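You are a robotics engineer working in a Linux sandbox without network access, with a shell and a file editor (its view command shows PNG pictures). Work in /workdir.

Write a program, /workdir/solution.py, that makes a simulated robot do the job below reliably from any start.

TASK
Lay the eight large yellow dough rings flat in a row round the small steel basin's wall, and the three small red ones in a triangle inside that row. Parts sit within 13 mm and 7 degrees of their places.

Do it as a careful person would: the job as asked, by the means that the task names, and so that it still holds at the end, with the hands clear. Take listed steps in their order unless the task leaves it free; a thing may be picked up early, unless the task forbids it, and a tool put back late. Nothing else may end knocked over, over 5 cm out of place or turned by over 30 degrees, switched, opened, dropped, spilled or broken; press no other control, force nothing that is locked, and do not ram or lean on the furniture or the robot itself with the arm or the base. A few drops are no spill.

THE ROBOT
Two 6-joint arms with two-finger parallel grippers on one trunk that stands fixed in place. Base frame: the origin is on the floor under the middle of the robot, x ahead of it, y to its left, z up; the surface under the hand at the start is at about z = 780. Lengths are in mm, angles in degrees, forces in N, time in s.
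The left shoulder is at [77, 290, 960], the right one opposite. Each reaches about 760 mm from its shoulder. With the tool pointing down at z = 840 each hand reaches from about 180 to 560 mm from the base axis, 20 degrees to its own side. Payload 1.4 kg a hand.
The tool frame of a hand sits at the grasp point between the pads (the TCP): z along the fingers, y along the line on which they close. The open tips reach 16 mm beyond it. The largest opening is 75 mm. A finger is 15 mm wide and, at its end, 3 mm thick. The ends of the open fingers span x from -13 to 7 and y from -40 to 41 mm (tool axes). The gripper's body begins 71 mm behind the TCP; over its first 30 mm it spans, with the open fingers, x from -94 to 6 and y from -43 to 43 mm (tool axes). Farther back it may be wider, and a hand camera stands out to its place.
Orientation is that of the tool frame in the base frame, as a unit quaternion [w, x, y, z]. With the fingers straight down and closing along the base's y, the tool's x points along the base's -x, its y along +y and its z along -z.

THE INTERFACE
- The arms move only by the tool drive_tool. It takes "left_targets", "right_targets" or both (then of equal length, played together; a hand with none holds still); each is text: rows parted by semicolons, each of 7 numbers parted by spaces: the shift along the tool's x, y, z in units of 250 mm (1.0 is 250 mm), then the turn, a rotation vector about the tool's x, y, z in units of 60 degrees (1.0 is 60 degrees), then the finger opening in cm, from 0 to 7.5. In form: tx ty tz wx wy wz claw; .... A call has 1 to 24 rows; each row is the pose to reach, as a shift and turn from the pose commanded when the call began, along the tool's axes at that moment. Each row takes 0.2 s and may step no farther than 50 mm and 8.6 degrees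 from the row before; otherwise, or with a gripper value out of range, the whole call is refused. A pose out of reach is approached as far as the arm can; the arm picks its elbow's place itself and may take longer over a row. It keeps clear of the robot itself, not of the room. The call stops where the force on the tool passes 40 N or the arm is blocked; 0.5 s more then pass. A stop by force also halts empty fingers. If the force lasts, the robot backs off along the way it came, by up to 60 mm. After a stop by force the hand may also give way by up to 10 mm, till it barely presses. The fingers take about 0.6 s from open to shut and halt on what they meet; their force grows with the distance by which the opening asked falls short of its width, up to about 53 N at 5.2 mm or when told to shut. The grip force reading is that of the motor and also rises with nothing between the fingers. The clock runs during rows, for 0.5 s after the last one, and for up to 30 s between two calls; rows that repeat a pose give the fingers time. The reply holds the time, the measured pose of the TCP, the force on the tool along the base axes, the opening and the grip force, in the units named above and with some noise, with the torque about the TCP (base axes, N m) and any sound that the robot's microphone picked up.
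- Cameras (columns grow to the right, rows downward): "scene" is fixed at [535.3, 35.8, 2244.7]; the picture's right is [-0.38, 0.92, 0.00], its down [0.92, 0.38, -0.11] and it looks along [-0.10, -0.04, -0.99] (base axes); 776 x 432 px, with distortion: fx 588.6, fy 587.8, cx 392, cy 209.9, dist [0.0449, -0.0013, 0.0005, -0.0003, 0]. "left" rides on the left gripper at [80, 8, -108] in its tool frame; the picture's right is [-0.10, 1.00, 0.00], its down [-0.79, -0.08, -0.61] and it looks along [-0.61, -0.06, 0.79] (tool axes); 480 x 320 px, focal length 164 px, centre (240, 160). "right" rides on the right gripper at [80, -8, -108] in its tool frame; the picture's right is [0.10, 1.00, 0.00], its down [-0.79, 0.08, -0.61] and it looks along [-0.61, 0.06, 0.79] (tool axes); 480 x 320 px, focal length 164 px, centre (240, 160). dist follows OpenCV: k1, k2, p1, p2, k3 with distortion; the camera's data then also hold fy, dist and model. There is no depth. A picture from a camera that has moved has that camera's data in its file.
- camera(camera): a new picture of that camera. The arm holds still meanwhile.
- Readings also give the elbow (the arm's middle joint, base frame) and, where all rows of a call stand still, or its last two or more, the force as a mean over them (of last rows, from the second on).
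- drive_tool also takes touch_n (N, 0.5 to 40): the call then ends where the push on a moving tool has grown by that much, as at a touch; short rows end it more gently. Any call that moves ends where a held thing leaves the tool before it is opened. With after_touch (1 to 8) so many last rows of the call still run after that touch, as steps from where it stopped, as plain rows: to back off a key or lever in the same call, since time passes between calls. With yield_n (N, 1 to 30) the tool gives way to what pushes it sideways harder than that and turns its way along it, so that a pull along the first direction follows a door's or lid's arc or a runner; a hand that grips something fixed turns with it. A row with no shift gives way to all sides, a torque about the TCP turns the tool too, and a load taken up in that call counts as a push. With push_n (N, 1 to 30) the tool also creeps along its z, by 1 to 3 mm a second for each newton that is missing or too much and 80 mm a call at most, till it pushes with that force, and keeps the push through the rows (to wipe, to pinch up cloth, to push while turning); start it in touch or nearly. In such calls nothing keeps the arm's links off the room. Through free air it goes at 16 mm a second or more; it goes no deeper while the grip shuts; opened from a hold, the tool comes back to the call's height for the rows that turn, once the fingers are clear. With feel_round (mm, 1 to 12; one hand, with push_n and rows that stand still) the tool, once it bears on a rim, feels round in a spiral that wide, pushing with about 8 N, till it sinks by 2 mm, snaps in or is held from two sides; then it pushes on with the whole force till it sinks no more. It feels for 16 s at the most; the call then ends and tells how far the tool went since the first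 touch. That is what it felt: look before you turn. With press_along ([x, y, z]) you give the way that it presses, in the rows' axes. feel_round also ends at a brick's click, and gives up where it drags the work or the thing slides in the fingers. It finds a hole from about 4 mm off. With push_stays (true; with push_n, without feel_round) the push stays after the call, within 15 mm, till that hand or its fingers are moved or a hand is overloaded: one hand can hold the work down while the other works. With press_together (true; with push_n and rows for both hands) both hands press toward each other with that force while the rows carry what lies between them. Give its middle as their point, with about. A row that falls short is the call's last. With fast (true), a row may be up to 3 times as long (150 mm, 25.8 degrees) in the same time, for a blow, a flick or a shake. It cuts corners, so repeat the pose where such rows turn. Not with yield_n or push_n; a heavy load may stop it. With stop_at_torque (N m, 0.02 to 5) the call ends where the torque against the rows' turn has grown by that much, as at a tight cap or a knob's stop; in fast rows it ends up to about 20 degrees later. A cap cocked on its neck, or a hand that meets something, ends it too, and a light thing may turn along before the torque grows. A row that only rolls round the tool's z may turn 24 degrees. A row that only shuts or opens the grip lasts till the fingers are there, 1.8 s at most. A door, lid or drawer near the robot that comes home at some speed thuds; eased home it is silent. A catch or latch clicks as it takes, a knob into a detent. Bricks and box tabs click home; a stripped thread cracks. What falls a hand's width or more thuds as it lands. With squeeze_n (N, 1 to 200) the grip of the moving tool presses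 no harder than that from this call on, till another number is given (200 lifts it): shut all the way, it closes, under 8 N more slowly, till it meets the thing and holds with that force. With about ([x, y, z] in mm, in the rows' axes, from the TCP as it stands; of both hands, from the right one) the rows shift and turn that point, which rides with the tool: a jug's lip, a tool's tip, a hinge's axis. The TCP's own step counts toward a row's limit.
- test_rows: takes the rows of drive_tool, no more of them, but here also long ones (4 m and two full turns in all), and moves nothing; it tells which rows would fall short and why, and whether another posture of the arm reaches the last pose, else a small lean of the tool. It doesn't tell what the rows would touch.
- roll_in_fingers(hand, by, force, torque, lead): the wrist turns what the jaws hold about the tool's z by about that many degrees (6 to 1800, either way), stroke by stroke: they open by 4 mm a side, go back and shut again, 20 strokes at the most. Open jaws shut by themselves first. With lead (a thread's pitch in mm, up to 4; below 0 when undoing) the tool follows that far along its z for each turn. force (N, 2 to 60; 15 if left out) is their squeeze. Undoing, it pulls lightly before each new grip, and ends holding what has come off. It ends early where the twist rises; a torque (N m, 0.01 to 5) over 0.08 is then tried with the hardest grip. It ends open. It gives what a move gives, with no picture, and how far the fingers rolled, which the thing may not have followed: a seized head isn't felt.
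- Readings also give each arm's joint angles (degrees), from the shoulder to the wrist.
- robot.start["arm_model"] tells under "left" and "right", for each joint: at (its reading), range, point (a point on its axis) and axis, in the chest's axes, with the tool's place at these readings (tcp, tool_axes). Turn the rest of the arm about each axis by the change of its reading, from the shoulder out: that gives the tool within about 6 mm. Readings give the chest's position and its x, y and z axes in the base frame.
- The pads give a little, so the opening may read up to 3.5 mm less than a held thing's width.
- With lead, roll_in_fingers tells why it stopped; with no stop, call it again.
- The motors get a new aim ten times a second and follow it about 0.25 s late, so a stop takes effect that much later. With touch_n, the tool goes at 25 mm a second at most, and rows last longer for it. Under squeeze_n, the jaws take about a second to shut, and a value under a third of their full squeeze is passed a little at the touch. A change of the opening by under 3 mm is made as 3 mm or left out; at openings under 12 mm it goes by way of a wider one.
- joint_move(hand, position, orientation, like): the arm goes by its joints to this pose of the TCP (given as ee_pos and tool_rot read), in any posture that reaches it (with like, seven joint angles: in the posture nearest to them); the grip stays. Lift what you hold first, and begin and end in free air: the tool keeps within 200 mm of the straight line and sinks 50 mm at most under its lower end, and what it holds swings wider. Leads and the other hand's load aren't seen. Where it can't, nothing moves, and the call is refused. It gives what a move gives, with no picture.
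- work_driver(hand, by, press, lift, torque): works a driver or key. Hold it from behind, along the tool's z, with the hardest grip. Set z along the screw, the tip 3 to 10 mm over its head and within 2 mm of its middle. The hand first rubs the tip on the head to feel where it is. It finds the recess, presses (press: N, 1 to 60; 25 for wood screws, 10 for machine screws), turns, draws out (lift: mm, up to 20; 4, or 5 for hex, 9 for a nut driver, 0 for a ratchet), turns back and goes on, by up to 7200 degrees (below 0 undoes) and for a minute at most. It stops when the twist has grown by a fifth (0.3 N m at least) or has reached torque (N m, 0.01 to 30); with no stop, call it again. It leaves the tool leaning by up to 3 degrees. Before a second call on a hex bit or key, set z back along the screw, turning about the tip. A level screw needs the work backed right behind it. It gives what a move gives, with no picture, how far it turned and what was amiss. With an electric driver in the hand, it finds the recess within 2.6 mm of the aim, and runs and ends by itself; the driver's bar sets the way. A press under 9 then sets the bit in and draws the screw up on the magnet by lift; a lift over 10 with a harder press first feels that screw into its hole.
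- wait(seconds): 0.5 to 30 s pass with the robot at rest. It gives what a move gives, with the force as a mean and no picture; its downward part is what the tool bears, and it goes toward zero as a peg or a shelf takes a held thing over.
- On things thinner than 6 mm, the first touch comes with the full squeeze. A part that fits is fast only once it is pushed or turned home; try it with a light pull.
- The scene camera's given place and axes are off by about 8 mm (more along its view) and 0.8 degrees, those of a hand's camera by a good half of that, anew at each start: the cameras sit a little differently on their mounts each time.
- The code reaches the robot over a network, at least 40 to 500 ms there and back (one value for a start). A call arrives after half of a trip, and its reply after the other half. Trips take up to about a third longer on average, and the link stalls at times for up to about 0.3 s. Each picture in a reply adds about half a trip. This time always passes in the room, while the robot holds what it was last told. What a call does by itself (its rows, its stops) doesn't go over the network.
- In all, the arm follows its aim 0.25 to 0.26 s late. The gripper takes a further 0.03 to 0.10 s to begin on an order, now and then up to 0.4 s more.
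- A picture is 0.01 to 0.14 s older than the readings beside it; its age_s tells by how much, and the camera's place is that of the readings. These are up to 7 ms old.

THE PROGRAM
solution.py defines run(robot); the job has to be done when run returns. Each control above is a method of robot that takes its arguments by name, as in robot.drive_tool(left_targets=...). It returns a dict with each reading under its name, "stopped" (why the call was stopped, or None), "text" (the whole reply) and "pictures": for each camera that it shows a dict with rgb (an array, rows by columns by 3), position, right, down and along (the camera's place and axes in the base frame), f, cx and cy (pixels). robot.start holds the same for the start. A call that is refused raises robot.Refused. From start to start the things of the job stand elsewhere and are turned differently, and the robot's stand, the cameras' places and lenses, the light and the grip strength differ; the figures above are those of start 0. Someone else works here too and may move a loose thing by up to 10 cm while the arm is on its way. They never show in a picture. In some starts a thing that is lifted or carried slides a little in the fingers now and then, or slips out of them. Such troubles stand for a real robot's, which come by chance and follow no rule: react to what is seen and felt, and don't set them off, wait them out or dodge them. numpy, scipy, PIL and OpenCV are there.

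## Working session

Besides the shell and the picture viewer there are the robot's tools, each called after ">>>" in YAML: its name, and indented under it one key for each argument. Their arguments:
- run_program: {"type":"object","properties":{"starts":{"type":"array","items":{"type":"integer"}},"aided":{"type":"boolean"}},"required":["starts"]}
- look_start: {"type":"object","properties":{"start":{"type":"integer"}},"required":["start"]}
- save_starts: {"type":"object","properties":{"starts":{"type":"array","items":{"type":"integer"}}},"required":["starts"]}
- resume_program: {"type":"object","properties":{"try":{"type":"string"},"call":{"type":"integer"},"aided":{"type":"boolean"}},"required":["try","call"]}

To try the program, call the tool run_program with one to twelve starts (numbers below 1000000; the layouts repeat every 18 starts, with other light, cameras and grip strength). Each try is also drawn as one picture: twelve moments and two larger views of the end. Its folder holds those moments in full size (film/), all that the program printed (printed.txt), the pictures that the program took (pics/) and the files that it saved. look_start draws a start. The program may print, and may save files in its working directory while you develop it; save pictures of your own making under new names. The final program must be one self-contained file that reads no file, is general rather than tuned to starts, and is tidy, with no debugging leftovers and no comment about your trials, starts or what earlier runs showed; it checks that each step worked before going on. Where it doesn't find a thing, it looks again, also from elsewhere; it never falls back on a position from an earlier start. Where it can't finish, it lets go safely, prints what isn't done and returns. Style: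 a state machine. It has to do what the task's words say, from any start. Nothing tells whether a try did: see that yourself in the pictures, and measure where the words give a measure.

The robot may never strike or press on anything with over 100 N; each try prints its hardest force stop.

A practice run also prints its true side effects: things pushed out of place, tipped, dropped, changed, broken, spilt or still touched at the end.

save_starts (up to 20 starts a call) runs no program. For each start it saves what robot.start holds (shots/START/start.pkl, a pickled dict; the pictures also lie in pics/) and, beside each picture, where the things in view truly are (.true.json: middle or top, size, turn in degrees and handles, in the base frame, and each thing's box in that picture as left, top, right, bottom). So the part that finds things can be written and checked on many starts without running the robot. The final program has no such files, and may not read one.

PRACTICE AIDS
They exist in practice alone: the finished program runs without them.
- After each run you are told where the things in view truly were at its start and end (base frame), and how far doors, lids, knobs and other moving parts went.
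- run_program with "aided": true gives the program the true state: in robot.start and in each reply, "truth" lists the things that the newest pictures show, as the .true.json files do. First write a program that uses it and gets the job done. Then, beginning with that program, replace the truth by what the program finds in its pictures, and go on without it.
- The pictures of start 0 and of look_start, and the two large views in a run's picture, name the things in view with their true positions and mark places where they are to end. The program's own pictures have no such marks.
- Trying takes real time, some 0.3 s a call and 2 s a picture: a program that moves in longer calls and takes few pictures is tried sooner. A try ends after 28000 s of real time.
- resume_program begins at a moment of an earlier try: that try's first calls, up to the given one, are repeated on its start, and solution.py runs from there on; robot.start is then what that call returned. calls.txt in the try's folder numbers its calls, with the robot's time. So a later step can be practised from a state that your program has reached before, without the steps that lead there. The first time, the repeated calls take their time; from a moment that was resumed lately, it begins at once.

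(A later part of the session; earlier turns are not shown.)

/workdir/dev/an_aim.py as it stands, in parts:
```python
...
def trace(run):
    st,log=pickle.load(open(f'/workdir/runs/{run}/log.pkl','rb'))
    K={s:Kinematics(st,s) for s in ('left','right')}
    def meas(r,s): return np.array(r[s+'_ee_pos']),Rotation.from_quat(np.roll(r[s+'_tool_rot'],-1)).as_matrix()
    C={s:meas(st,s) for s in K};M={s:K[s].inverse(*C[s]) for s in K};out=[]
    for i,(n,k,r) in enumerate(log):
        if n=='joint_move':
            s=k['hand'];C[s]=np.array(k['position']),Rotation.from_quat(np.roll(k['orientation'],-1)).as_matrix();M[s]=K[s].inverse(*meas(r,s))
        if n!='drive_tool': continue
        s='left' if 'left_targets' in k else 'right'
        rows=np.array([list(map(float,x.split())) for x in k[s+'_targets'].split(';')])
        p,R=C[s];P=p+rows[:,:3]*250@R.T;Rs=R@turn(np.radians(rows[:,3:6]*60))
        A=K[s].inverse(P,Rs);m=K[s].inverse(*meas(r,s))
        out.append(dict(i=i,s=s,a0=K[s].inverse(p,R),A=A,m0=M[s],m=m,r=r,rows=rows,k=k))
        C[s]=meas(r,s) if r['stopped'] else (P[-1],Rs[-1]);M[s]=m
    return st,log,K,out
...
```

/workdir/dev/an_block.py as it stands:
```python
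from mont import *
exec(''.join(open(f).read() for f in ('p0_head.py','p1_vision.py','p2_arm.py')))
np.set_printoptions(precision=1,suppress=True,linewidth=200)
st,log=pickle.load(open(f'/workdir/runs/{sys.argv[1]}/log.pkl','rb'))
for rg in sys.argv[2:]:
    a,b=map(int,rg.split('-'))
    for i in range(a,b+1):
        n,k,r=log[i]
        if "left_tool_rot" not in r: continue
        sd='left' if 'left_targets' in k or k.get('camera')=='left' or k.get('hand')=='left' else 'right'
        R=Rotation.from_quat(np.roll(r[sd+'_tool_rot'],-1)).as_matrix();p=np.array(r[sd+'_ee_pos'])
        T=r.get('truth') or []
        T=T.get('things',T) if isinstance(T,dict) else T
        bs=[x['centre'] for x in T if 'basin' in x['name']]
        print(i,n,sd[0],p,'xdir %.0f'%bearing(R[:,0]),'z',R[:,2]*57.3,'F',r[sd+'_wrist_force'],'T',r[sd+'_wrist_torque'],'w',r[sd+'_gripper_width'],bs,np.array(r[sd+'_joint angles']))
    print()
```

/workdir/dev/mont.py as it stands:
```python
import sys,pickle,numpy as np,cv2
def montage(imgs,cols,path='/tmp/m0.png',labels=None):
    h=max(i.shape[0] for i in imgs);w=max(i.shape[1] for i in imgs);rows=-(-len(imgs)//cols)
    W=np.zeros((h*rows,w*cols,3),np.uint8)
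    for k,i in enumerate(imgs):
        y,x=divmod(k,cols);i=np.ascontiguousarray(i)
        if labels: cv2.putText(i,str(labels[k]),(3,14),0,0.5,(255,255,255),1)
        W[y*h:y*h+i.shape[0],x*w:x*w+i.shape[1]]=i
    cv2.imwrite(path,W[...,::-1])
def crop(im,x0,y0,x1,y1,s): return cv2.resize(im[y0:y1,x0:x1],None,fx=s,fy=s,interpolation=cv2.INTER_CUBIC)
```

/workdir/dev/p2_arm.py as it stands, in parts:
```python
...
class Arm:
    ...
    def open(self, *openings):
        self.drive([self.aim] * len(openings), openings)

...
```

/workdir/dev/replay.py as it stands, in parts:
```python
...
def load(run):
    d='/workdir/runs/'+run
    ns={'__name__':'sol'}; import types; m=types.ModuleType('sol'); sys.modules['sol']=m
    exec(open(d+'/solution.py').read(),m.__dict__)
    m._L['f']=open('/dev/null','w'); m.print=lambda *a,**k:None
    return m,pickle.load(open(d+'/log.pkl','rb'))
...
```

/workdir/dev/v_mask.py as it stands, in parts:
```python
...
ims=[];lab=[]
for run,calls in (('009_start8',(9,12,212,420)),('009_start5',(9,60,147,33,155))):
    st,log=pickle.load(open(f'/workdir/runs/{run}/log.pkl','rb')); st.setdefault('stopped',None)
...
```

```bash
cd /workdir/dev; python an_block.py 011_start5 213-229; python an_aim.py 011_start5 213-221; python - <<'E'
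from mont import *
st,log=pickle.load(open('/workdir/runs/011_start5/log.pkl','rb'))
ids=[i for i in (71,73,81,83,85,220,222,261) if log[i][0]=='camera']+[i for i in range(80,88) if log[i][0]=='camera']
ids=sorted(set(ids));print(ids)
montage([list(log[i][2]['pictures'].values())[0]['rgb'] for i in ids],3,labels=ids)
E
```

```text
213 drive_tool r [ 283.5 -178.1 1003.2] xdir -152 z [ -1.7   0.2 -57.3] F [3.4, 1.7, 0.7] T [0.04, -0.05, 0.06] w 24.3 [[453.0, -64.0, 799.0]] [27.9  7.1  0.  92.  82.3 89.1  0.3]
214 drive_tool r [421.8 -17.9 865.7] xdir -42 z [ -8.4   4.8 -56.5] F [-3.9, -2.9, -0.9] T [-0.05, -0.07, -0.04] w 24.3 [[453.0, -64.0, 799.0]] [ 40.   47.8   0.   62.   73.6  80.9 -98.2]
215 drive_tool r [435.6  -8.4 856.6] xdir -33 z [ -9.2   5.2 -56.3] F [-3.8, -2.0, -0.9] T [-0.01, -0.07, -0.02] w 24.3 [[453.0, -64.0, 799.0]] [  39.4   51.6    0.    57.2   75.1   80.1 -108. ]
217 drive_tool r [383.6 -43.3 851.9] xdir -132 z [ -4.4   2.4 -57.1] F [4.4, 2.6, 0.1] T [0.01, 0.07, 0.06] w 24.3 [[453.0, -64.0, 799.0]] [ 37.7  48.    0.   66.3  67.6  85.3 -10.5]
218 drive_tool r [418.3   2.3 848.1] xdir 118 z [  1.5   0.3 -57.3] F [5.4, 2.3, 0.0] T [0.02, 0.04, 0.06] w 24.3 [[453.0, -64.0, 799.0]] [35.1 45.8  0.  70.5 62.3 90.7 97.2]
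219 drive_tool r [418.2   2.4 848.2] xdir 118 z [  1.5   0.3 -57.3] F [4.3, 2.8, 0.4] T [0.03, 0.05, 0.06] w 24.3 [[453.0, -64.0, 799.0]] [35.1 45.8  0.  70.5 62.3 90.7 97.2]
221 drive_tool r [432.2   3.7 810.6] xdir 117 z [  2.4   1.2 -57.2] F [-3.1, -1.4, 0.2] T [-0.09, 0.05, -0.01] w 24.3 [[453.0, -64.0, 799.0]] [34.1 50.   0.  71.9 55.4 90.3 96.9]
223 drive_tool r [433.5  -0.8 808.6] xdir 117 z [  2.4   0.8 -57.2] F [-0.5, 0.0, 0.8] T [0.03, 0.04, -0.06] w 24.3 [[453.0, -64.0, 799.0]] [33.7 50.1  0.  72.4 55.2 90.6 96.7]
224 drive_tool r [433.2  -2.9 807.5] xdir 117 z [  2.2   0.7 -57.3] F [-1.0, -0.4, 0.9] T [0.03, 0.05, -0.03] w 24.3 [[453.0, -64.0, 799.0]] [33.5 50.1  0.  72.6 55.2 90.6 96.4]
225 drive_tool r [433.2  -5.2 805.7] xdir 117 z [  1.9   0.3 -57.3] F [-4.3, -2.7, 2.1] T [0.04, -0.04, 0.07] w 24.3 [[453.0, -64.0, 799.0]] [33.3 50.2  0.  72.7 55.3 90.8 96.6]
226 drive_tool r [437.9  -1.7 801.9] xdir 116 z [  2.6   1.4 -57.2] F [-3.7, -1.9, 2.8] T [-0.08, 0.05, 0.04] w 24.4 [[453.0, -64.0, 799.0]] [33.2 50.8  0.  72.7 53.6 90.2 96.8]
227 drive_tool r [438.2  -2.1 801.5] xdir 116 z [  2.8   1.2 -57.2] F [-2.7, -0.1, 6.0] T [-0.11, 0.09, -0.06] w 24.4 [[453.0, -64.0, 799.0]] [33.1 50.8  0.  72.6 53.6 90.4 96.8]
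228 drive_tool r [439.8  -1.  801.7] xdir 116 z [  3.    1.5 -57.2] F [-4.0, -1.7, 6.3] T [-0.07, 0.05, -0.01] w 12.0 [[453.0, -64.0, 799.0]] [33.1 50.9  0.  72.6 53.2 90.4 96.8]
229 drive_tool r [435.8  -6.6 856. ] xdir 116 z [  3.    1.  -57.2] F [-0.5, -0.4, -2.7] T [0.04, -0.06, 0.01] w 11.7 [[453.0, -64.0, 799.0]] [33.  45.9  0.  68.8 62.3 90.8 96.7]

213 r 24 aim0-m0 [ 0.02 -0.3   0.36  0.18 -0.68  0.71] aim-m0 [102.7   -1.84   1.28   1.3   -1.44   1.48] moved [103.01  -1.11   2.51   0.26  -1.63   1.03] aim-m [-0.3  -0.73 -1.23  1.04  0.19  0.45]
214 r 24 aim0-m0 [-0.3  -0.73 -1.23  1.04  0.19  0.45] aim-m0 [  10.77   43.55  -35.13   -5.6    -8.92 -100.61] moved [ 12.05  40.7  -30.09  -8.64  -8.2  -98.55] aim-m [-1.29  2.85 -5.04  3.03 -0.71 -2.06]
215 r 6 aim0-m0 [-1.29  2.85 -5.04  3.03 -0.71 -2.06] aim-m0 [ -1.85   6.66  -9.59   4.09  -1.35 -10.52] moved [-0.66  3.72 -4.7   1.43 -0.74 -9.82] aim-m [-1.18  2.94 -4.89  2.66 -0.61 -0.7 ]
217 r 24 aim0-m0 [-1.18  2.94 -4.89  2.66 -0.61 -0.7 ] aim-m0 [ -2.92  -4.33   6.02  -6.78   6.18 100.05] moved [-1.67 -3.54  8.99 -7.34  5.29 97.59] aim-m [-1.25 -0.78 -2.97  0.56  0.89  2.47]
218 r 24 aim0-m0 [-1.25 -0.78 -2.97  0.56  0.89  2.47] aim-m0 [ -2.85  -3.41   2.18  -5.15   6.1  108.87] moved [ -2.64  -2.23   4.45  -5.57   5.23 107.69] aim-m [-0.21 -1.18 -2.27  0.42  0.86  1.17]
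219 r 1 aim0-m0 [-0.21 -1.18 -2.27  0.42  0.86  1.17] aim-m0 [-0.21 -1.18 -2.27  0.42  0.86  1.17] moved [ 0.02 -0.01 -0.    0.01  0.    0.02] aim-m [-0.23 -1.17 -2.26  0.41  0.86  1.16]
221 r 8 aim0-m0 [-0.23 -1.17 -2.26  0.41  0.86  1.16] aim-m0 [-2.04  6.45 -1.56 -7.16 -0.98 -1.07] moved [-0.95  4.22  1.37 -6.84 -0.33 -0.18] aim-m [-1.09  2.23 -2.93 -0.32 -0.65 -0.88]

[71, 73, 80, 83, 86, 220, 222, 261]
```

View /tmp/m0.png

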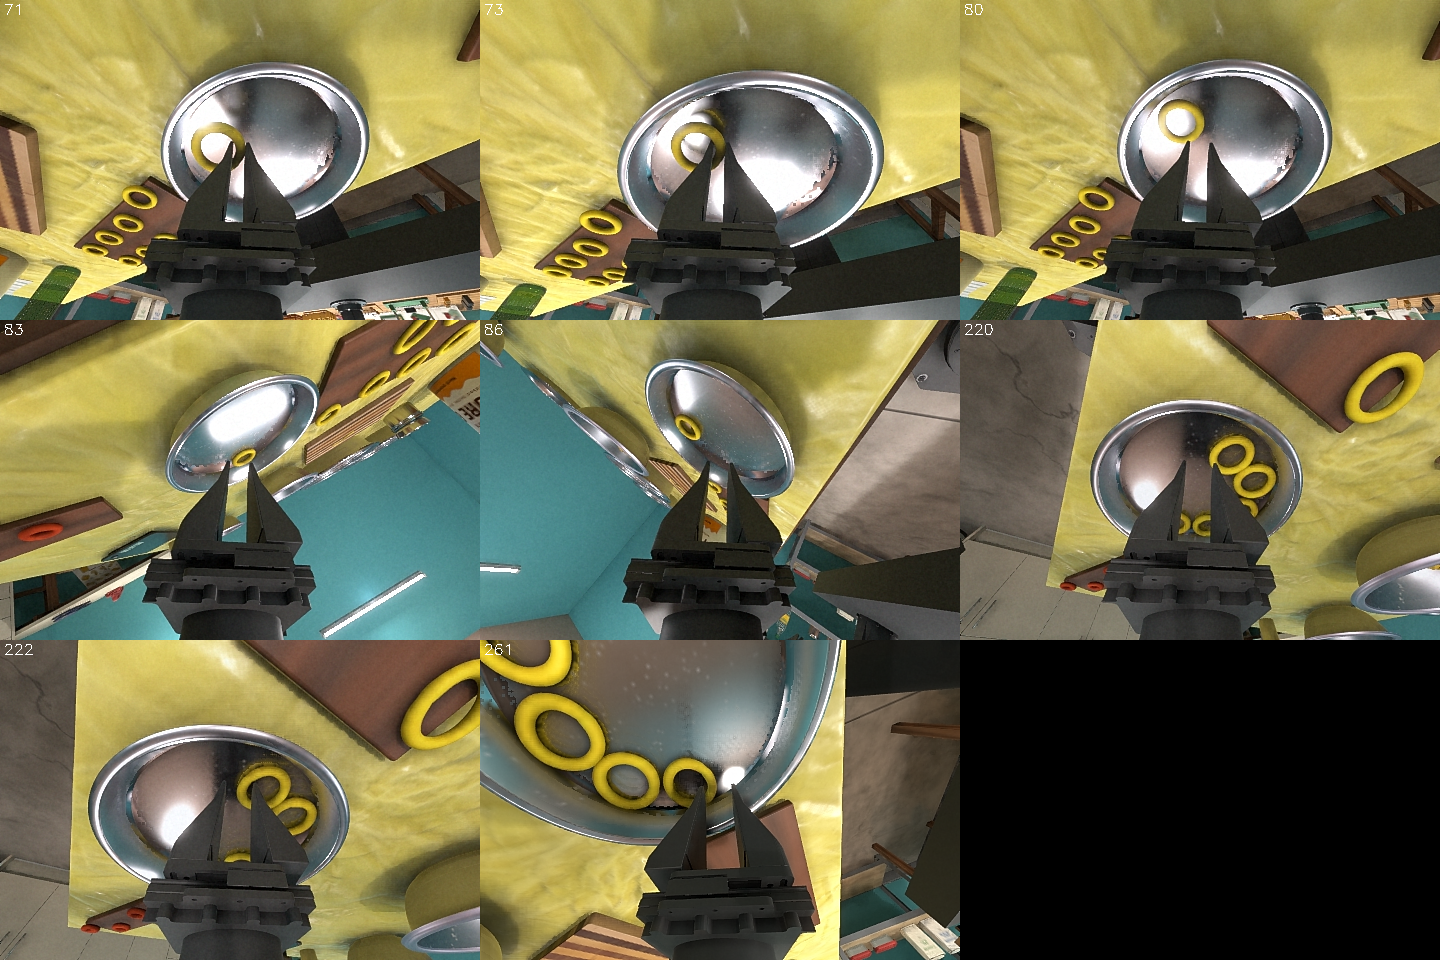

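```bash
cd /workdir/dev; python - <<'E'
from an_aim import *
st,log,K,out=trace('011_start5')
for i in (213,214,215,217):
    print(i,log[i][2]['text'][:700].replace('\n',' | '));print([k for k in log[i][2].keys()])
o=[o for o in out if o['i']==214][0];print(o['A'])
import re,collections
for run in ('011_start5','011_start7','009_start5','009_start8'):
    st,log=pickle.load(open(f'/workdir/runs/{run}/log.pkl','rb'))
    c=collections.Counter(re.sub(r'[-\d.]+','#',r['text'].split('\n')[0])[:200] for n,k,r in log)
    print(run);[print('  ',v,k) for k,v in c.items()]
E
```

```text
213 clock: 465.5 | left_ee_pos: [126.0, 553.4, 1005.5] | left_tool_rot: [-0.005, -0.613, 0.79, 0.005] | left_wrist_force: [0.2, -0.8, -1.5] | left_wrist_torque: [0.02, 0.01, 0.01] | left_gripper_width: 17.2 | left_gripper_force: 0.0 | left_joint angles: [-75.0, 7.7, 0.0, 90.6, 81.9, 90.8, 0.6] | left_elbow: [74.0, 353.1, 1221.9] | right_ee_pos: [283.5, -178.1, 1003.2] | right_tool_rot: [-0.014, -0.239, 0.971, 0.005] | right_wrist_force: [3.4, 1.7, 0.7] | right_wrist_torque: [0.04, -0.05, 0.06] | right_gripper_width: 24.3 | right_gripper_force: 0.1 | right_joint angles: [27.9, 7.1, 0.0, 92.0, 82.3, 89.1, 0.3] | right_elbow: [107.0, -275.0, 1221.9] | right joints allow a turn about the tool's z of: [120.0, -120.0] | chest position: 
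['stopped', 'text', 'clock', 'left_ee_pos', 'left_tool_rot', 'left_wrist_force', 'left_wrist_torque', 'left_gripper_width', 'left_gripper_force', 'left_joint angles', 'left_elbow', 'right_ee_pos', 'right_tool_rot', 'right_wrist_force', 'right_wrist_torque', 'right_gripper_width', 'right_gripper_force', 'right_joint angles', 'right_elbow', "right joints allow a turn about the tool's z of", 'chest position', 'chest axes', 'truth', 'pictures']
214 clock: 471.2 | left_ee_pos: [126.2, 553.7, 1006.0] | left_tool_rot: [-0.004, -0.613, 0.79, 0.005] | left_wrist_force: [-0.2, -1.3, -0.9] | left_wrist_torque: [0.03, 0.03, 0.03] | left_gripper_width: 17.2 | left_gripper_force: 0.1 | left_joint angles: [-75.0, 7.7, 0.0, 90.5, 81.9, 90.8, 0.6] | left_elbow: [74.0, 353.1, 1221.9] | right_ee_pos: [421.8, -17.9, 865.7] | right_tool_rot: [-0.013, 0.93, -0.357, -0.084] | right_wrist_force: [-3.9, -2.9, -0.9] | right_wrist_torque: [-0.05, -0.07, -0.04] | right_gripper_width: 24.3 | right_gripper_force: 0.0 | right_joint angles: [40.0, 47.8, 0.0, 62.0, 73.6, 80.9, -98.2] | right_elbow: [225.0, -161.1, 1137.1] | right joints allow a turn about the tool's z of: [60.0, -10.0] | chest posit
['stopped', 'text', 'clock', 'left_ee_pos', 'left_tool_rot', 'left_wrist_force', 'left_wrist_torque', 'left_gripper_width', 'left_gripper_force', 'left_joint angles', 'left_elbow', 'right_ee_pos', 'right_tool_rot', 'right_wrist_force', 'right_wrist_torque', 'right_gripper_width', 'right_gripper_force', 'right_joint angles', 'right_elbow', "right joints allow a turn about the tool's z of", 'chest position', 'chest axes', 'truth', 'pictures']
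215 clock: 473.2 | left_ee_pos: [126.2, 553.8, 1006.1] | left_tool_rot: [-0.004, -0.613, 0.79, 0.005] | left_wrist_force: [0.0, -0.8, -1.1] | left_mean force: [-0.43, -1.42, -1.1] | left_wrist_torque: [0.05, 0.04, 0.03] | left_gripper_width: 17.2 | left_gripper_force: 0.1 | left_joint angles: [-75.0, 7.7, 0.0, 90.5, 81.9, 90.8, 0.6] | left_elbow: [74.0, 353.1, 1221.9] | right_ee_pos: [435.6, -8.4, 856.6] | right_tool_rot: [-0.021, 0.955, -0.282, -0.09] | right_wrist_force: [-3.8, -2.0, -0.9] | right_mean force: [-4.58, -3.3, -0.75] | right_wrist_torque: [-0.01, -0.07, -0.02] | right_gripper_width: 24.3 | right_gripper_force: 0.1 | right_joint angles: [39.4, 51.6, 0.0, 57.2, 75.1, 80.1, -108.0] | right_elbow: [234.9, -156.1, 1124.0
['stopped', 'text', 'clock', 'left_ee_pos', 'left_tool_rot', 'left_wrist_force', 'left_mean force', 'left_wrist_torque', 'left_gripper_width', 'left_gripper_force', 'left_joint angles', 'left_elbow', 'right_ee_pos', 'right_tool_rot', 'right_wrist_force', 'right_mean force', 'right_wrist_torque', 'right_gripper_width', 'right_gripper_force', 'right_joint angles', 'right_elbow', "right joints allow a turn about the tool's z of", 'chest position', 'chest axes', 'truth', 'pictures']
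217 clock: 479.5 | left_ee_pos: [126.4, 554.1, 1006.3] | left_tool_rot: [-0.004, -0.612, 0.791, 0.005] | left_wrist_force: [-0.7, -1.4, -0.8] | left_wrist_torque: [0.02, 0.03, 0.01] | left_gripper_width: 17.2 | left_gripper_force: 0.1 | left_joint angles: [-75.0, 7.7, 0.0, 90.4, 81.9, 90.7, 0.6] | left_elbow: [74.0, 353.1, 1221.9] | right_ee_pos: [383.6, -43.3, 851.9] | right_tool_rot: [-0.026, -0.407, 0.912, 0.035] | right_wrist_force: [4.4, 2.6, 0.1] | right_wrist_torque: [0.01, 0.07, 0.06] | right_gripper_width: 24.3 | right_gripper_force: 0.2 | right_joint angles: [37.7, 48.0, 0.0, 66.3, 67.6, 85.3, -10.5] | right_elbow: [230.9, -167.9, 1137.0] | right joints allow a turn about the tool's z of: [130.0, -110.0] | chest position
['stopped', 'text', 'clock', 'left_ee_pos', 'left_tool_rot', 'left_wrist_force', 'left_wrist_torque', 'left_gripper_width', 'left_gripper_force', 'left_joint angles', 'left_elbow', 'right_ee_pos', 'right_tool_rot', 'right_wrist_force', 'right_wrist_torque', 'right_gripper_width', 'right_gripper_force', 'right_joint angles', 'right_elbow', "right joints allow a turn about the tool's z of", 'chest position', 'chest axes', 'truth', 'pictures']
[[  31.82    6.46   90.68   83.36   89.25    0.86]
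 [  35.11    6.46   90.77   83.44   89.16    0.86]
 [  37.5     6.38   90.77   83.44   89.16    0.86]
 [  38.95    6.38   90.77   83.44   89.16    0.86]
 [  39.44    6.38   90.77   83.44   89.16    0.86]
 [  39.44    9.75   88.41   80.77   89.16   -1.26]
 [  39.6    10.42   88.1    80.45   88.95   -2.64]
 [  39.79   11.51   87.59   79.94   88.73   -4.92]
 [  40.04   13.01   86.86   79.27   88.43   -8.06]
 [  40.33   14.87   85.89   78.49   88.04  -12.01]
 [  40.65   17.03   84.7    77.64   87.59  -16.73]
 [  40.95   19.46   83.28   76.78   87.07  -22.14]
 [  41.24   22.08   81.64   75.94   86.5   -28.15]
 [  41.48   24.85   79.81   75.17   85.88  -34.66]
 [  41.65   27.69   77.81   74.49   85.24  -41.59]
 [  41.74   30.58   75.67   73.93   84.57  -48.79]
 [  41.74   33.45   73.41   73.49   83.9   -56.16]
 [  40.36   36.29   71.06   73.19   83.24  -63.54]
 [  40.2    39.05   68.65   73.04   82.61  -70.8 ]
 [  39.96   41.72   66.19   73.04   82.    -77.79]
 [  39.67   44.27   63.71   75.72   81.45  -84.38]
 [  39.36   46.65   61.27   75.97   80.94  -90.4 ]
 [  39.05   48.83   58.93   76.32   80.5   -95.75]
 [  38.75   50.75   56.78   76.71   80.13 -100.29]]
011_start5
   341 clock: #
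   112 taken
011_start7
   388 clock: #
   140 taken
009_start5
   591 clock: #
   205 taken
009_start8
   905 clock: #
   265 taken
```

```bash
cd /workdir/dev; python - <<'E'
from an_aim import *
st,log,K,out=trace('011_start5')
for i in (214,215,217,218):
    print(i,log[i][2]['text'].split('chest axes')[1].replace('\n',' | '))
import re,collections
for run in ('011_start5','011_start7','009_start5','009_start8'):
    st,log=pickle.load(open(f'/workdir/runs/{run}/log.pkl','rb'))
    c=collections.Counter(re.sub(r'[-\d.]+','#',l)[:200] for n,k,r in log if n!='camera' for l in r['text'].split('\n') if not l.startswith(('left_','right_','chest','clock')))
    print(run);[print('  ',v,k) for k,v in c.items()]
E
```

```text
214 : [[1.0, 0.0, 0.0], [0.0, 1.0, 0.0], [0.0, 0.0, 1.0]]
215 : [[1.0, 0.0, 0.0], [0.0, 1.0, 0.0], [0.0, 0.0, 1.0]]
217 : [[1.0, 0.0, 0.0], [0.0, 1.0, 0.0], [0.0, 0.0, 1.0]]
218 : [[1.0, 0.0, 0.0], [0.0, 1.0, 0.0], [0.0, 0.0, 1.0]]
011_start5
   208 left joints allow a turn about the tool's z of: [#, #]
   116 right joints allow a turn about the tool's z of: [#, #]
   3 stopped in row # (right hand): the held thing left the tool; the commanded pose is now the measured one
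   7 stopped in row # (left hand): the held thing left the tool; the commanded pose is now the measured one
011_start7
   191 left joints allow a turn about the tool's z of: [#, #]
   173 right joints allow a turn about the tool's z of: [#, #]
   4 stopped in row # (right hand): the held thing left the tool; the commanded pose is now the measured one
   8 stopped in row # (left hand): the held thing left the tool; the commanded pose is now the measured one
009_start5
   513 left joints allow a turn about the tool's z of: [#, #]
   32 right joints allow a turn about the tool's z of: [#, #]
   6 stopped in row # (left hand): the held thing left the tool; the commanded pose is now the measured one
009_start8
   468 left joints allow a turn about the tool's z of: [#, #]
   364 right joints allow a turn about the tool's z of: [#, #]
   3 stopped in row # (right hand): the held thing left the tool; the commanded pose is now the measured one
   3 stopped in row # (left hand): the held thing left the tool; the commanded pose is now the measured one
```

```bash
cd /workdir/dev; cat > an_drift.py <<'E'
from an_aim import *
for run in sys.argv[1:]:
    st,log,K,out=trace(run);bad={'left':0,'right':0};print(run,'chunks',sum(len(o['A'])==24 and abs(o['A'][-1]-o['A'][-2]).max()>0.01 for o in out))
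    prev={'left':[], 'right':[]}
    for o in out:
        A=o['A'];s=o['s'];prev[s].append(o)
        rest=len(A)>2 and abs(A[-1]-A[-3]).max()<1e-3
        if not rest or o['r']['stopped']: continue
        e=A[-1]-o['m'];x=(abs(e)-np.array([.38,1.45,.85,1.1,.85,.75])).max()
        if x>1.3 and not bad[s]:
            print(' ',o['i'],s,'e',e,'F',o['r'][s+'_wrist_force'],'m',o['m'].round(0),[ (p['i'],len(p['A'])) for p in prev[s][-3:]],'last step',(prev[s][-2]['A'][-1]-prev[s][-2]['A'][-min(2,len(prev[s][-2]['A']))]).round(1))
        bad[s]=x>1.0
E
python an_drift.py 011_start5 011_start7 009_start5 009_start8
```

```text
011_start5 chunks 54
  215 right e [-1.18  2.94 -4.89  2.66 -0.61 -0.7 ] F [-3.8, -2.0, -0.9] m [  39.   52.   57.   75.   80. -108.] [(213, 24), (214, 24), (215, 6)] last step [-0.3  1.9 -2.2  0.4 -0.4 -4.5]
  236 right e [ 0.37 -1.62 -2.96  1.93  0.67  0.98] F [0.3, -1.2, -2.1] m [34. 60. 51. 67. 91. 56.] [(232, 16), (234, 7), (236, 5)] last step [0. 0. 0. 0. 0. 0.]
  243 right e [-0.38 -1.26 -2.68  1.84 -0.76 -0.72] F [0.8, 0.6, -1.3] m [34. 59. 43. 73. 91. 56.] [(241, 6), (242, 1), (243, 8)] last step [0. 0. 0. 0. 0. 0.]
  260 left e [ 0.44  1.5   2.79 -4.05  2.34 -0.72] F [3.3, -1.0, 10.2] m [27. 60. 55. 75. 79. 99.] [(256, 4), (258, 7), (260, 7)] last step [0. 0. 0. 0. 0. 0.]
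  279 left e [-0.46  2.45  1.89 -4.08  2.47 -0.41] F [0.1, -2.1, 8.0] m [26. 57. 59. 73. 80. 99.] [(275, 4), (277, 7), (279, 7)] last step [0. 0. 0. 0. 0. 0.]
  296 left e [-0.09  2.21  2.38 -3.96  2.3  -0.46] F [3.0, -1.1, 11.1] m [ 26.  58.  58.  73.  80. 100.] [(293, 24), (294, 3), (296, 7)] last step [0. 0. 0. 0. 0. 0.]
  311 left e [-0.42  2.78  0.95 -2.64  1.06 -0.41] F [-2.2, 0.2, 6.9] m [ 26.  57.  59.  72.  82. 100.] [(308, 24), (309, 3), (311, 7)] last step [0. 0. 0. 0. 0. 0.]
  317 left e [ 0.56  2.68  2.23 -2.77  2.2   1.03] F [3.3, -0.9, 9.3] m [ 27.  58.  60.  70.  80. 100.] [(315, 5), (316, 6), (317, 6)] last step [0. 0. 0. 0. 0. 0.]
  329 left e [-0.55  2.45  1.82  2.36  2.23 -0.59] F [0.1, -2.7, 7.4] m [ 30.  42.  88.  43.  88. 103.] [(327, 6), (328, 5), (329, 5)] last step [0. 0. 0. 0. 0. 0.]
  350 left e [-0.21  2.23  1.97 -4.39 -0.17 -0.43] F [2.0, 0.3, 9.0] m [ 30.  55.  63.  71.  89. 103.] [(346, 1), (348, 8), (350, 6)] last step [0. 0. 0. 0. 0. 0.]
  377 right e [-0.64  2.06  0.89 -2.77  0.57 -0.62] F [1.1, 1.6, 5.9] m [ 34.  58.  57.  70.  91. 107.] [(373, 3), (375, 8), (377, 7)] last step [0. 0. 0. 0. 0. 0.]
  382 right e [ 0.54  1.78  1.98 -2.91  0.95  0.83] F [0.8, -1.7, 5.3] m [ 34.  59.  56.  68.  91. 107.] [(380, 6), (381, 6), (382, 5)] last step [0. 0. 0. 0. 0. 0.]
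  428 left e [ 0.59 -2.94  0.54 -0.92  0.96  0.54] F [5.9, -3.5, 0.2] m [  40.   54.   55.   71.   90. -107.] [(425, 24), (426, 6), (428, 13)] last step [0. 0. 0. 0. 0. 0.]
011_start7 chunks 51
  134 left e [-1.14  2.7  -4.02  2.08  2.09 -0.62] F [-4.9, 3.2, -0.2] m [ 38.  52.  61.  76.  89. -65.] [(132, 1), (133, 24), (134, 21)] last step [ 4.1  0.  -0.  -0.  -0.   0.1]
  271 left e [-0.36 -1.56 -2.26  1.81 -0.95  0.33] F [-0.5, 0.6, -1.7] m [ 49.  62.  41.  54.  93. 108.] [(269, 6), (270, 1), (271, 9)] last step [0. 0. 0. 0. 0. 0.]
  330 right e [ 0.13  3.44 -5.65  3.13 -0.38  0.85] F [-5.3, -3.1, -1.4] m [26. 54. 55. 68. 79. 35.] [(328, 1), (329, 24), (330, 16)] last step [ 3.4 -0.   0.  -0.1 -0.  -0. ]
  396 right e [ 0.71  2.5   1.42 -2.4   1.65  0.92] F [0.8, -1.2, 7.6] m [26. 55. 67. 55. 80. 55.] [(394, 5), (395, 6), (396, 6)] last step [0. 0. 0. 0. 0. 0.]
  400 right e [ 0.46 -2.96  1.01 -1.07  0.81 -0.8 ] F [4.1, 2.2, -0.7] m [31. 54. 54. 63. 91. 11.] [(397, 1), (398, 7), (400, 16)] last step [0. 0. 0. 0. 0. 0.]
  404 right e [-0.62 -2.87  0.99 -0.7  -1.41  0.77] F [5.6, 3.4, -0.5] m [31. 56. 59. 55. 90. 12.] [(400, 16), (402, 7), (404, 6)] last step [0. 0. 0. 0. 0. 0.]
  429 left e [-0.77  1.9  -3.02 -0.41  1.8  -0.62] F [-3.8, -0.5, -0.3] m [  9.  37.  84.  61.  92. -60.] [(427, 1), (428, 24), (429, 14)] last step [-0.   3.6 -0.  -0.4 -0.  -2.2]
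  433 left e [-0.67  1.75 -3.19  1.58  1.95  0.62] F [-4.4, 0.9, 0.2] m [  9.  40.  87.  55.  92. -59.] [(429, 14), (431, 6), (433, 6)] last step [0. 0. 0. 0. 0. 0.]
  438 left e [-0.56 -1.51 -2.94  1.4   1.8   0.7 ] F [0.1, 0.5, -2.8] m [  9.  37.  83.  64.  92. -59.] [(436, 6), (437, 1), (438, 8)] last step [0. 0. 0. 0. 0. 0.]
  482 right e [-1.12  2.06 -4.    0.28  1.45 -0.81] F [-4.1, -1.5, 0.0] m [ 28.  32.  94.  52.  90. -19.] [(480, 1), (481, 24), (482, 15)] last step [ 4.4 -0.1 -0.   0.  -0.1  0. ]
009_start5 chunks 88
  95 left e [ 0.3   2.42  1.05 -2.93  0.84  0.81] F [-2.1, 1.0, 9.8] m [-14.  25. 117.  35.  78.  43.] [(91, 7), (93, 7), (95, 5)] last step [0. 0. 0. 0. 0. 0.]
  128 left e [ 0.21  2.11  1.22 -2.43 -0.76 -0.7 ] F [-0.7, 1.8, 5.4] m [-11.  41.  91.  45.  78.  46.] [(124, 8), (126, 7), (128, 6)] last step [0. 0. 0. 0. 0. 0.]
  140 left e [-0.32  1.97  1.11 -2.45  0.74 -0.51] F [-0.5, -0.8, 6.6] m [-28.  26. 115.  36.  78.  43.] [(136, 3), (138, 6), (140, 6)] last step [0. 0. 0. 0. 0. 0.]
  166 left e [-0.27  1.93  0.99 -2.89 -0.64 -0.79] F [-1.8, 0.6, 8.1] m [  7.  18. 126.  30.  88. 101.] [(163, 7), (165, 6), (166, 5)] last step [0. 0. 0. 0. 0. 0.]
  295 left e [-0.17  2.01  0.95 -2.77  0.79 -0.61] F [-3.6, -0.2, 5.0] m [15. 57. 62. 50. 99. 65.] [(291, 18), (293, 7), (295, 6)] last step [0. 0. 0. 0. 0. 0.]
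  392 left e [ 0.42  1.76  1.44 -2.61 -0.89 -0.82] F [3.3, 0.6, 7.4] m [  4.  56.  62.  69.  89. -18.] [(388, 23), (390, 7), (392, 5)] last step [0. 0. 0. 0. 0. 0.]
  410 left e [ 0.36  3.   -0.94 -0.93  0.43  0.7 ] F [-1.1, 1.2, 2.6] m [ 26.  63.  48.  68.  89. -46.] [(406, 19), (408, 7), (410, 6)] last step [0. 0. 0. 0. 0. 0.]
  478 left e [-0.36  2.49  2.43 -3.11  1.44 -0.58] F [2.6, -1.2, 11.3] m [14. 53. 67. 60. 88. 81.] [(474, 22), (476, 6), (478, 6)] last step [0. 0. 0. 0. 0. 0.]
  496 left e [ 0.75  1.78  1.91 -2.72 -2.19  0.71] F [0.5, 1.4, 10.7] m [  8.  37.  96.  47.  90. -84.] [(492, 11), (494, 6), (496, 6)] last step [0. 0. 0. 0. 0. 0.]
  534 left e [-0.53  2.88  2.68 -4.17  1.13 -0.48] F [3.1, -0.1, 14.9] m [-2. 47. 77. 61. 99. 54.] [(531, 7), (533, 6), (534, 5)] last step [0. 0. 0. 0. 0. 0.]
  553 left e [-0.58  2.97  1.13 -3.23  1.53 -0.4 ] F [-2.5, -0.3, 10.3] m [ -6.  28. 110.  36.  87. 100.] [(550, 24), (551, 3), (553, 6)] last step [0. 0. 0. 0. 0. 0.]
  557 left e [ 0.32  4.23  1.46 -4.08  1.54 -0.24] F [-4.1, 0.3, 14.9] m [ -6.  29. 110.  34.  88. 100.] [(555, 5), (556, 5), (557, 6)] last step [0. 0. 0. 0. 0. 0.]
  593 left e [-0.14  3.18  2.27 -3.57 -2.04  0.43] F [2.8, -0.5, 13.8] m [  8.  48.  77.  60.  89. -55.] [(590, 6), (592, 5), (593, 6)] last step [0. 0. 0. 0. 0. 0.]
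  610 left e [ 0.18  3.19  2.39 -3.27  0.87  0.76] F [2.0, 1.1, 13.9] m [ 15.  48.  77.  55.  89. 102.] [(607, 8), (609, 6), (610, 6)] last step [0. 0. 0. 0. 0. 0.]
  626 left e [ 0.2   2.35 -0.58 -2.54  0.77  0.68] F [-8.4, 4.0, 3.8] m [20. 62. 51. 48. 90. -9.] [(624, 5), (625, 5), (626, 5)] last step [0. 0. 0. 0. 0. 0.]
  657 left e [-0.38  2.52  2.42 -3.01  1.74 -0.33] F [2.2, -0.8, 10.5] m [13. 62. 51. 72. 89. 71.] [(654, 6), (656, 5), (657, 5)] last step [0. 0. 0. 0. 0. 0.]
  670 left e [ 0.45  2.13  1.66 -3.14  0.96 -0.27] F [-1.0, 0.4, 8.4] m [  6.  34. 102.  38.  88. 101.] [(667, 6), (669, 5), (670, 6)] last step [0. 0. 0. 0. 0. 0.]
  703 left e [ 0.41  2.17  1.01 -2.45  0.66 -0.42] F [-0.9, 1.4, 6.1] m [  6.  33. 103.  38.  88. 102.] [(699, 22), (701, 8), (703, 6)] last step [0. 0. 0. 0. 0. 0.]
  719 left e [ 0.58  1.65  1.39 -2.4   0.6   0.99] F [-0.9, 1.7, 4.6] m [  5.  33. 103.  38.  88. 102.] [(715, 22), (717, 7), (719, 5)] last step [0. 0. 0. 0. 0. 0.]
009_start8 chunks 147
  138 right e [ 0.24  3.23 -1.09 -1.92  0.28  0.52] F [-4.0, -4.8, 4.8] m [  47.   60.   55.   58.   93. -105.] [(135, 7), (137, 6), (138, 5)] last step [0. 0. 0. 0. 0. 0.]
  189 right e [-0.61  2.75 -0.35 -2.58  0.95 -0.76] F [-6.3, -4.1, 3.7] m [ 38.  61.  52.  61.  91. 105.] [(186, 7), (188, 5), (189, 5)] last step [0. 0. 0. 0. 0. 0.]
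  242 right e [ 0.    0.53 -2.65  1.91  0.23  0.09] F [-2.1, -3.2, -1.6] m [  55.   66.   37.   72.   92. -107.] [(240, 2), (241, 1), (242, 7)] last step [0. 0. 0. 0. 0. 0.]
  255 right e [ 0.24  3.34  0.74 -2.97 -0.59  0.53] F [-2.1, -3.2, 6.6] m [  47.   60.   53.   61.   92. -105.] [(252, 7), (254, 6), (255, 5)] last step [0. 0. 0. 0. 0. 0.]
  326 right e [ 0.81 -3.68 -0.47  0.93  0.73  0.63] F [2.4, 3.3, -1.6] m [  65.   65.   43.   50.  104. -103.] [(324, 6), (325, 1), (326, 10)] last step [0. 0. 0. 0. 0. 0.]
  481 left e [-0.22  2.38  0.72 -2.41  0.81 -0.43] F [-3.1, 0.1, 5.5] m [-11.  40.  93.  38.  79.  68.] [(477, 11), (479, 7), (481, 5)] last step [0. 0. 0. 0. 0. 0.]
  497 right e [ 0.33 -2.86  0.17  0.35  0.88  0.79] F [0.9, 0.8, -2.0] m [  63.   65.   41.   52.  104. -103.] [(495, 6), (496, 1), (497, 10)] last step [0. 0. 0. 0. 0. 0.]
  570 left e [-0.21  3.34  1.59 -3.68  0.92  0.88] F [-2.0, 1.6, 13.4] m [-19.  27. 113.  40.  91.  58.] [(568, 5), (569, 6), (570, 5)] last step [0. 0. 0. 0. 0. 0.]
  622 left e [-0.32  2.81  0.65 -2.52  1.04 -0.69] F [-1.3, -0.7, 8.9] m [-18.  25. 116.  38.  90.  69.] [(618, 11), (620, 7), (622, 6)] last step [0. 0. 0. 0. 0. 0.]
  634 left e [-0.28  2.37  1.21 -2.97  0.91 -0.63] F [-1.2, -0.6, 7.3] m [-18.  26. 114.  39.  91.  59.] [(630, 9), (632, 8), (634, 6)] last step [0. 0. 0. 0. 0. 0.]
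  649 right e [ 0.39  2.92  1.46 -3.11 -0.93 -0.68] F [-1.4, -2.4, 7.7] m [  47.   61.   53.   61.   91. -105.] [(647, 5), (648, 5), (649, 6)] last step [0. 0. 0. 0. 0. 0.]
  690 left e [ 0.39  2.49  0.83 -2.75  0.98  0.64] F [-1.0, 0.9, 6.4] m [-11.  40.  94.  36.  78.  68.] [(686, 12), (688, 6), (690, 5)] last step [0. 0. 0. 0. 0. 0.]
  705 right e [-0.33  3.46 -2.45  1.11  0.68 -0.6 ] F [-3.9, -6.0, 2.3] m [  63.   68.   46.   45.  104. -104.] [(703, 6), (704, 6), (705, 5)] last step [0. 0. 0. 0. 0. 0.]
  748 left e [ 0.13  2.7   1.09 -3.04  1.15  0.75] F [-3.1, 1.0, 10.9] m [-18.  23. 119.  37.  90.  79.] [(746, 6), (747, 6), (748, 5)] last step [0. 0. 0. 0. 0. 0.]
  762 right e [-0.49  2.86  0.7  -2.3   1.01  0.74] F [-4.7, -1.4, 6.0] m [ 38.  61.  53.  61.  90. 105.] [(759, 7), (761, 6), (762, 6)] last step [0. 0. 0. 0. 0. 0.]
  818 right e [-0.17  2.87 -1.68  1.18 -0.68 -0.74] F [-2.9, -6.1, 2.8] m [  63.   68.   45.   45.  104. -103.] [(815, 7), (817, 6), (818, 6)] last step [0. 0. 0. 0. 0. 0.]
  860 left e [ 0.22  2.11  0.77 -2.51  0.8   0.63] F [-1.3, 0.6, 6.9] m [-18.  30. 108.  37.  80.  39.] [(856, 12), (858, 7), (860, 5)] last step [0. 0. 0. 0. 0. 0.]
  874 right e [-0.47  2.7  -0.44 -2.59  0.78  0.75] F [-5.5, -3.0, 3.7] m [ 38.  60.  54.  60.  90. 105.] [(871, 6), (873, 6), (874, 5)] last step [0. 0. 0. 0. 0. 0.]
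  930 left e [ 0.36  2.26 -2.18  1.31 -0.75 -0.75] F [-4.8, 3.8, 0.6] m [  40.   70.   27.   57.   81. -110.] [(927, 6), (929, 24), (930, 13)] last step [ 1.4  1.3 -2.  -0.4 -0.9 -5.3]
  956 right e [ 0.75 -3.27 -1.33  1.3   0.84  0.77] F [0.6, -0.2, -2.2] m [  63.   65.   43.   50.  104. -103.] [(954, 5), (955, 1), (956, 9)] last step [0. 0. 0. 0. 0. 0.]
  1010 left e [ 0.41  1.89  1.26 -2.45  0.23  0.43] F [-1.4, 0.8, 6.6] m [ -13.   21.  120.   33.   71. -104.] [(1008, 6), (1009, 6), (1010, 6)] last step [0. 0. 0. 0. 0. 0.]
  1041 right e [ 0.31  3.31  1.35 -1.96 -1.03 -0.74] F [-1.9, -3.5, 9.2] m [  47.   60.   54.   59.   92. -105.] [(1039, 6), (1040, 6), (1041, 6)] last step [0. 0. 0. 0. 0. 0.]
  1132 left e [-0.35  2.55  1.02 -2.48  0.76 -0.82] F [0.2, -0.7, 7.8] m [-14.  28. 108.  36.  91.  35.] [(1128, 7), (1130, 7), (1132, 7)] last step [0. 0. 0. 0. 0. 0.]
  1152 left e [ 0.37  3.15  0.71 -1.62 -0.47  0.55] F [0.3, 1.7, 5.8] m [ 9. 52. 71. 44. 79. 70.] [(1150, 6), (1151, 6), (1152, 7)] last step [0. 0. 0. 0. 0. 0.]
  1165 left e [ 0.4   2.85 -0.64 -1.97 -0.11  0.72] F [-5.9, 0.8, 6.0] m [-11.  40.  93.  34.  78.  68.] [(1162, 7), (1164, 6), (1165, 6)] last step [0. 0. 0. 0. 0. 0.]
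```

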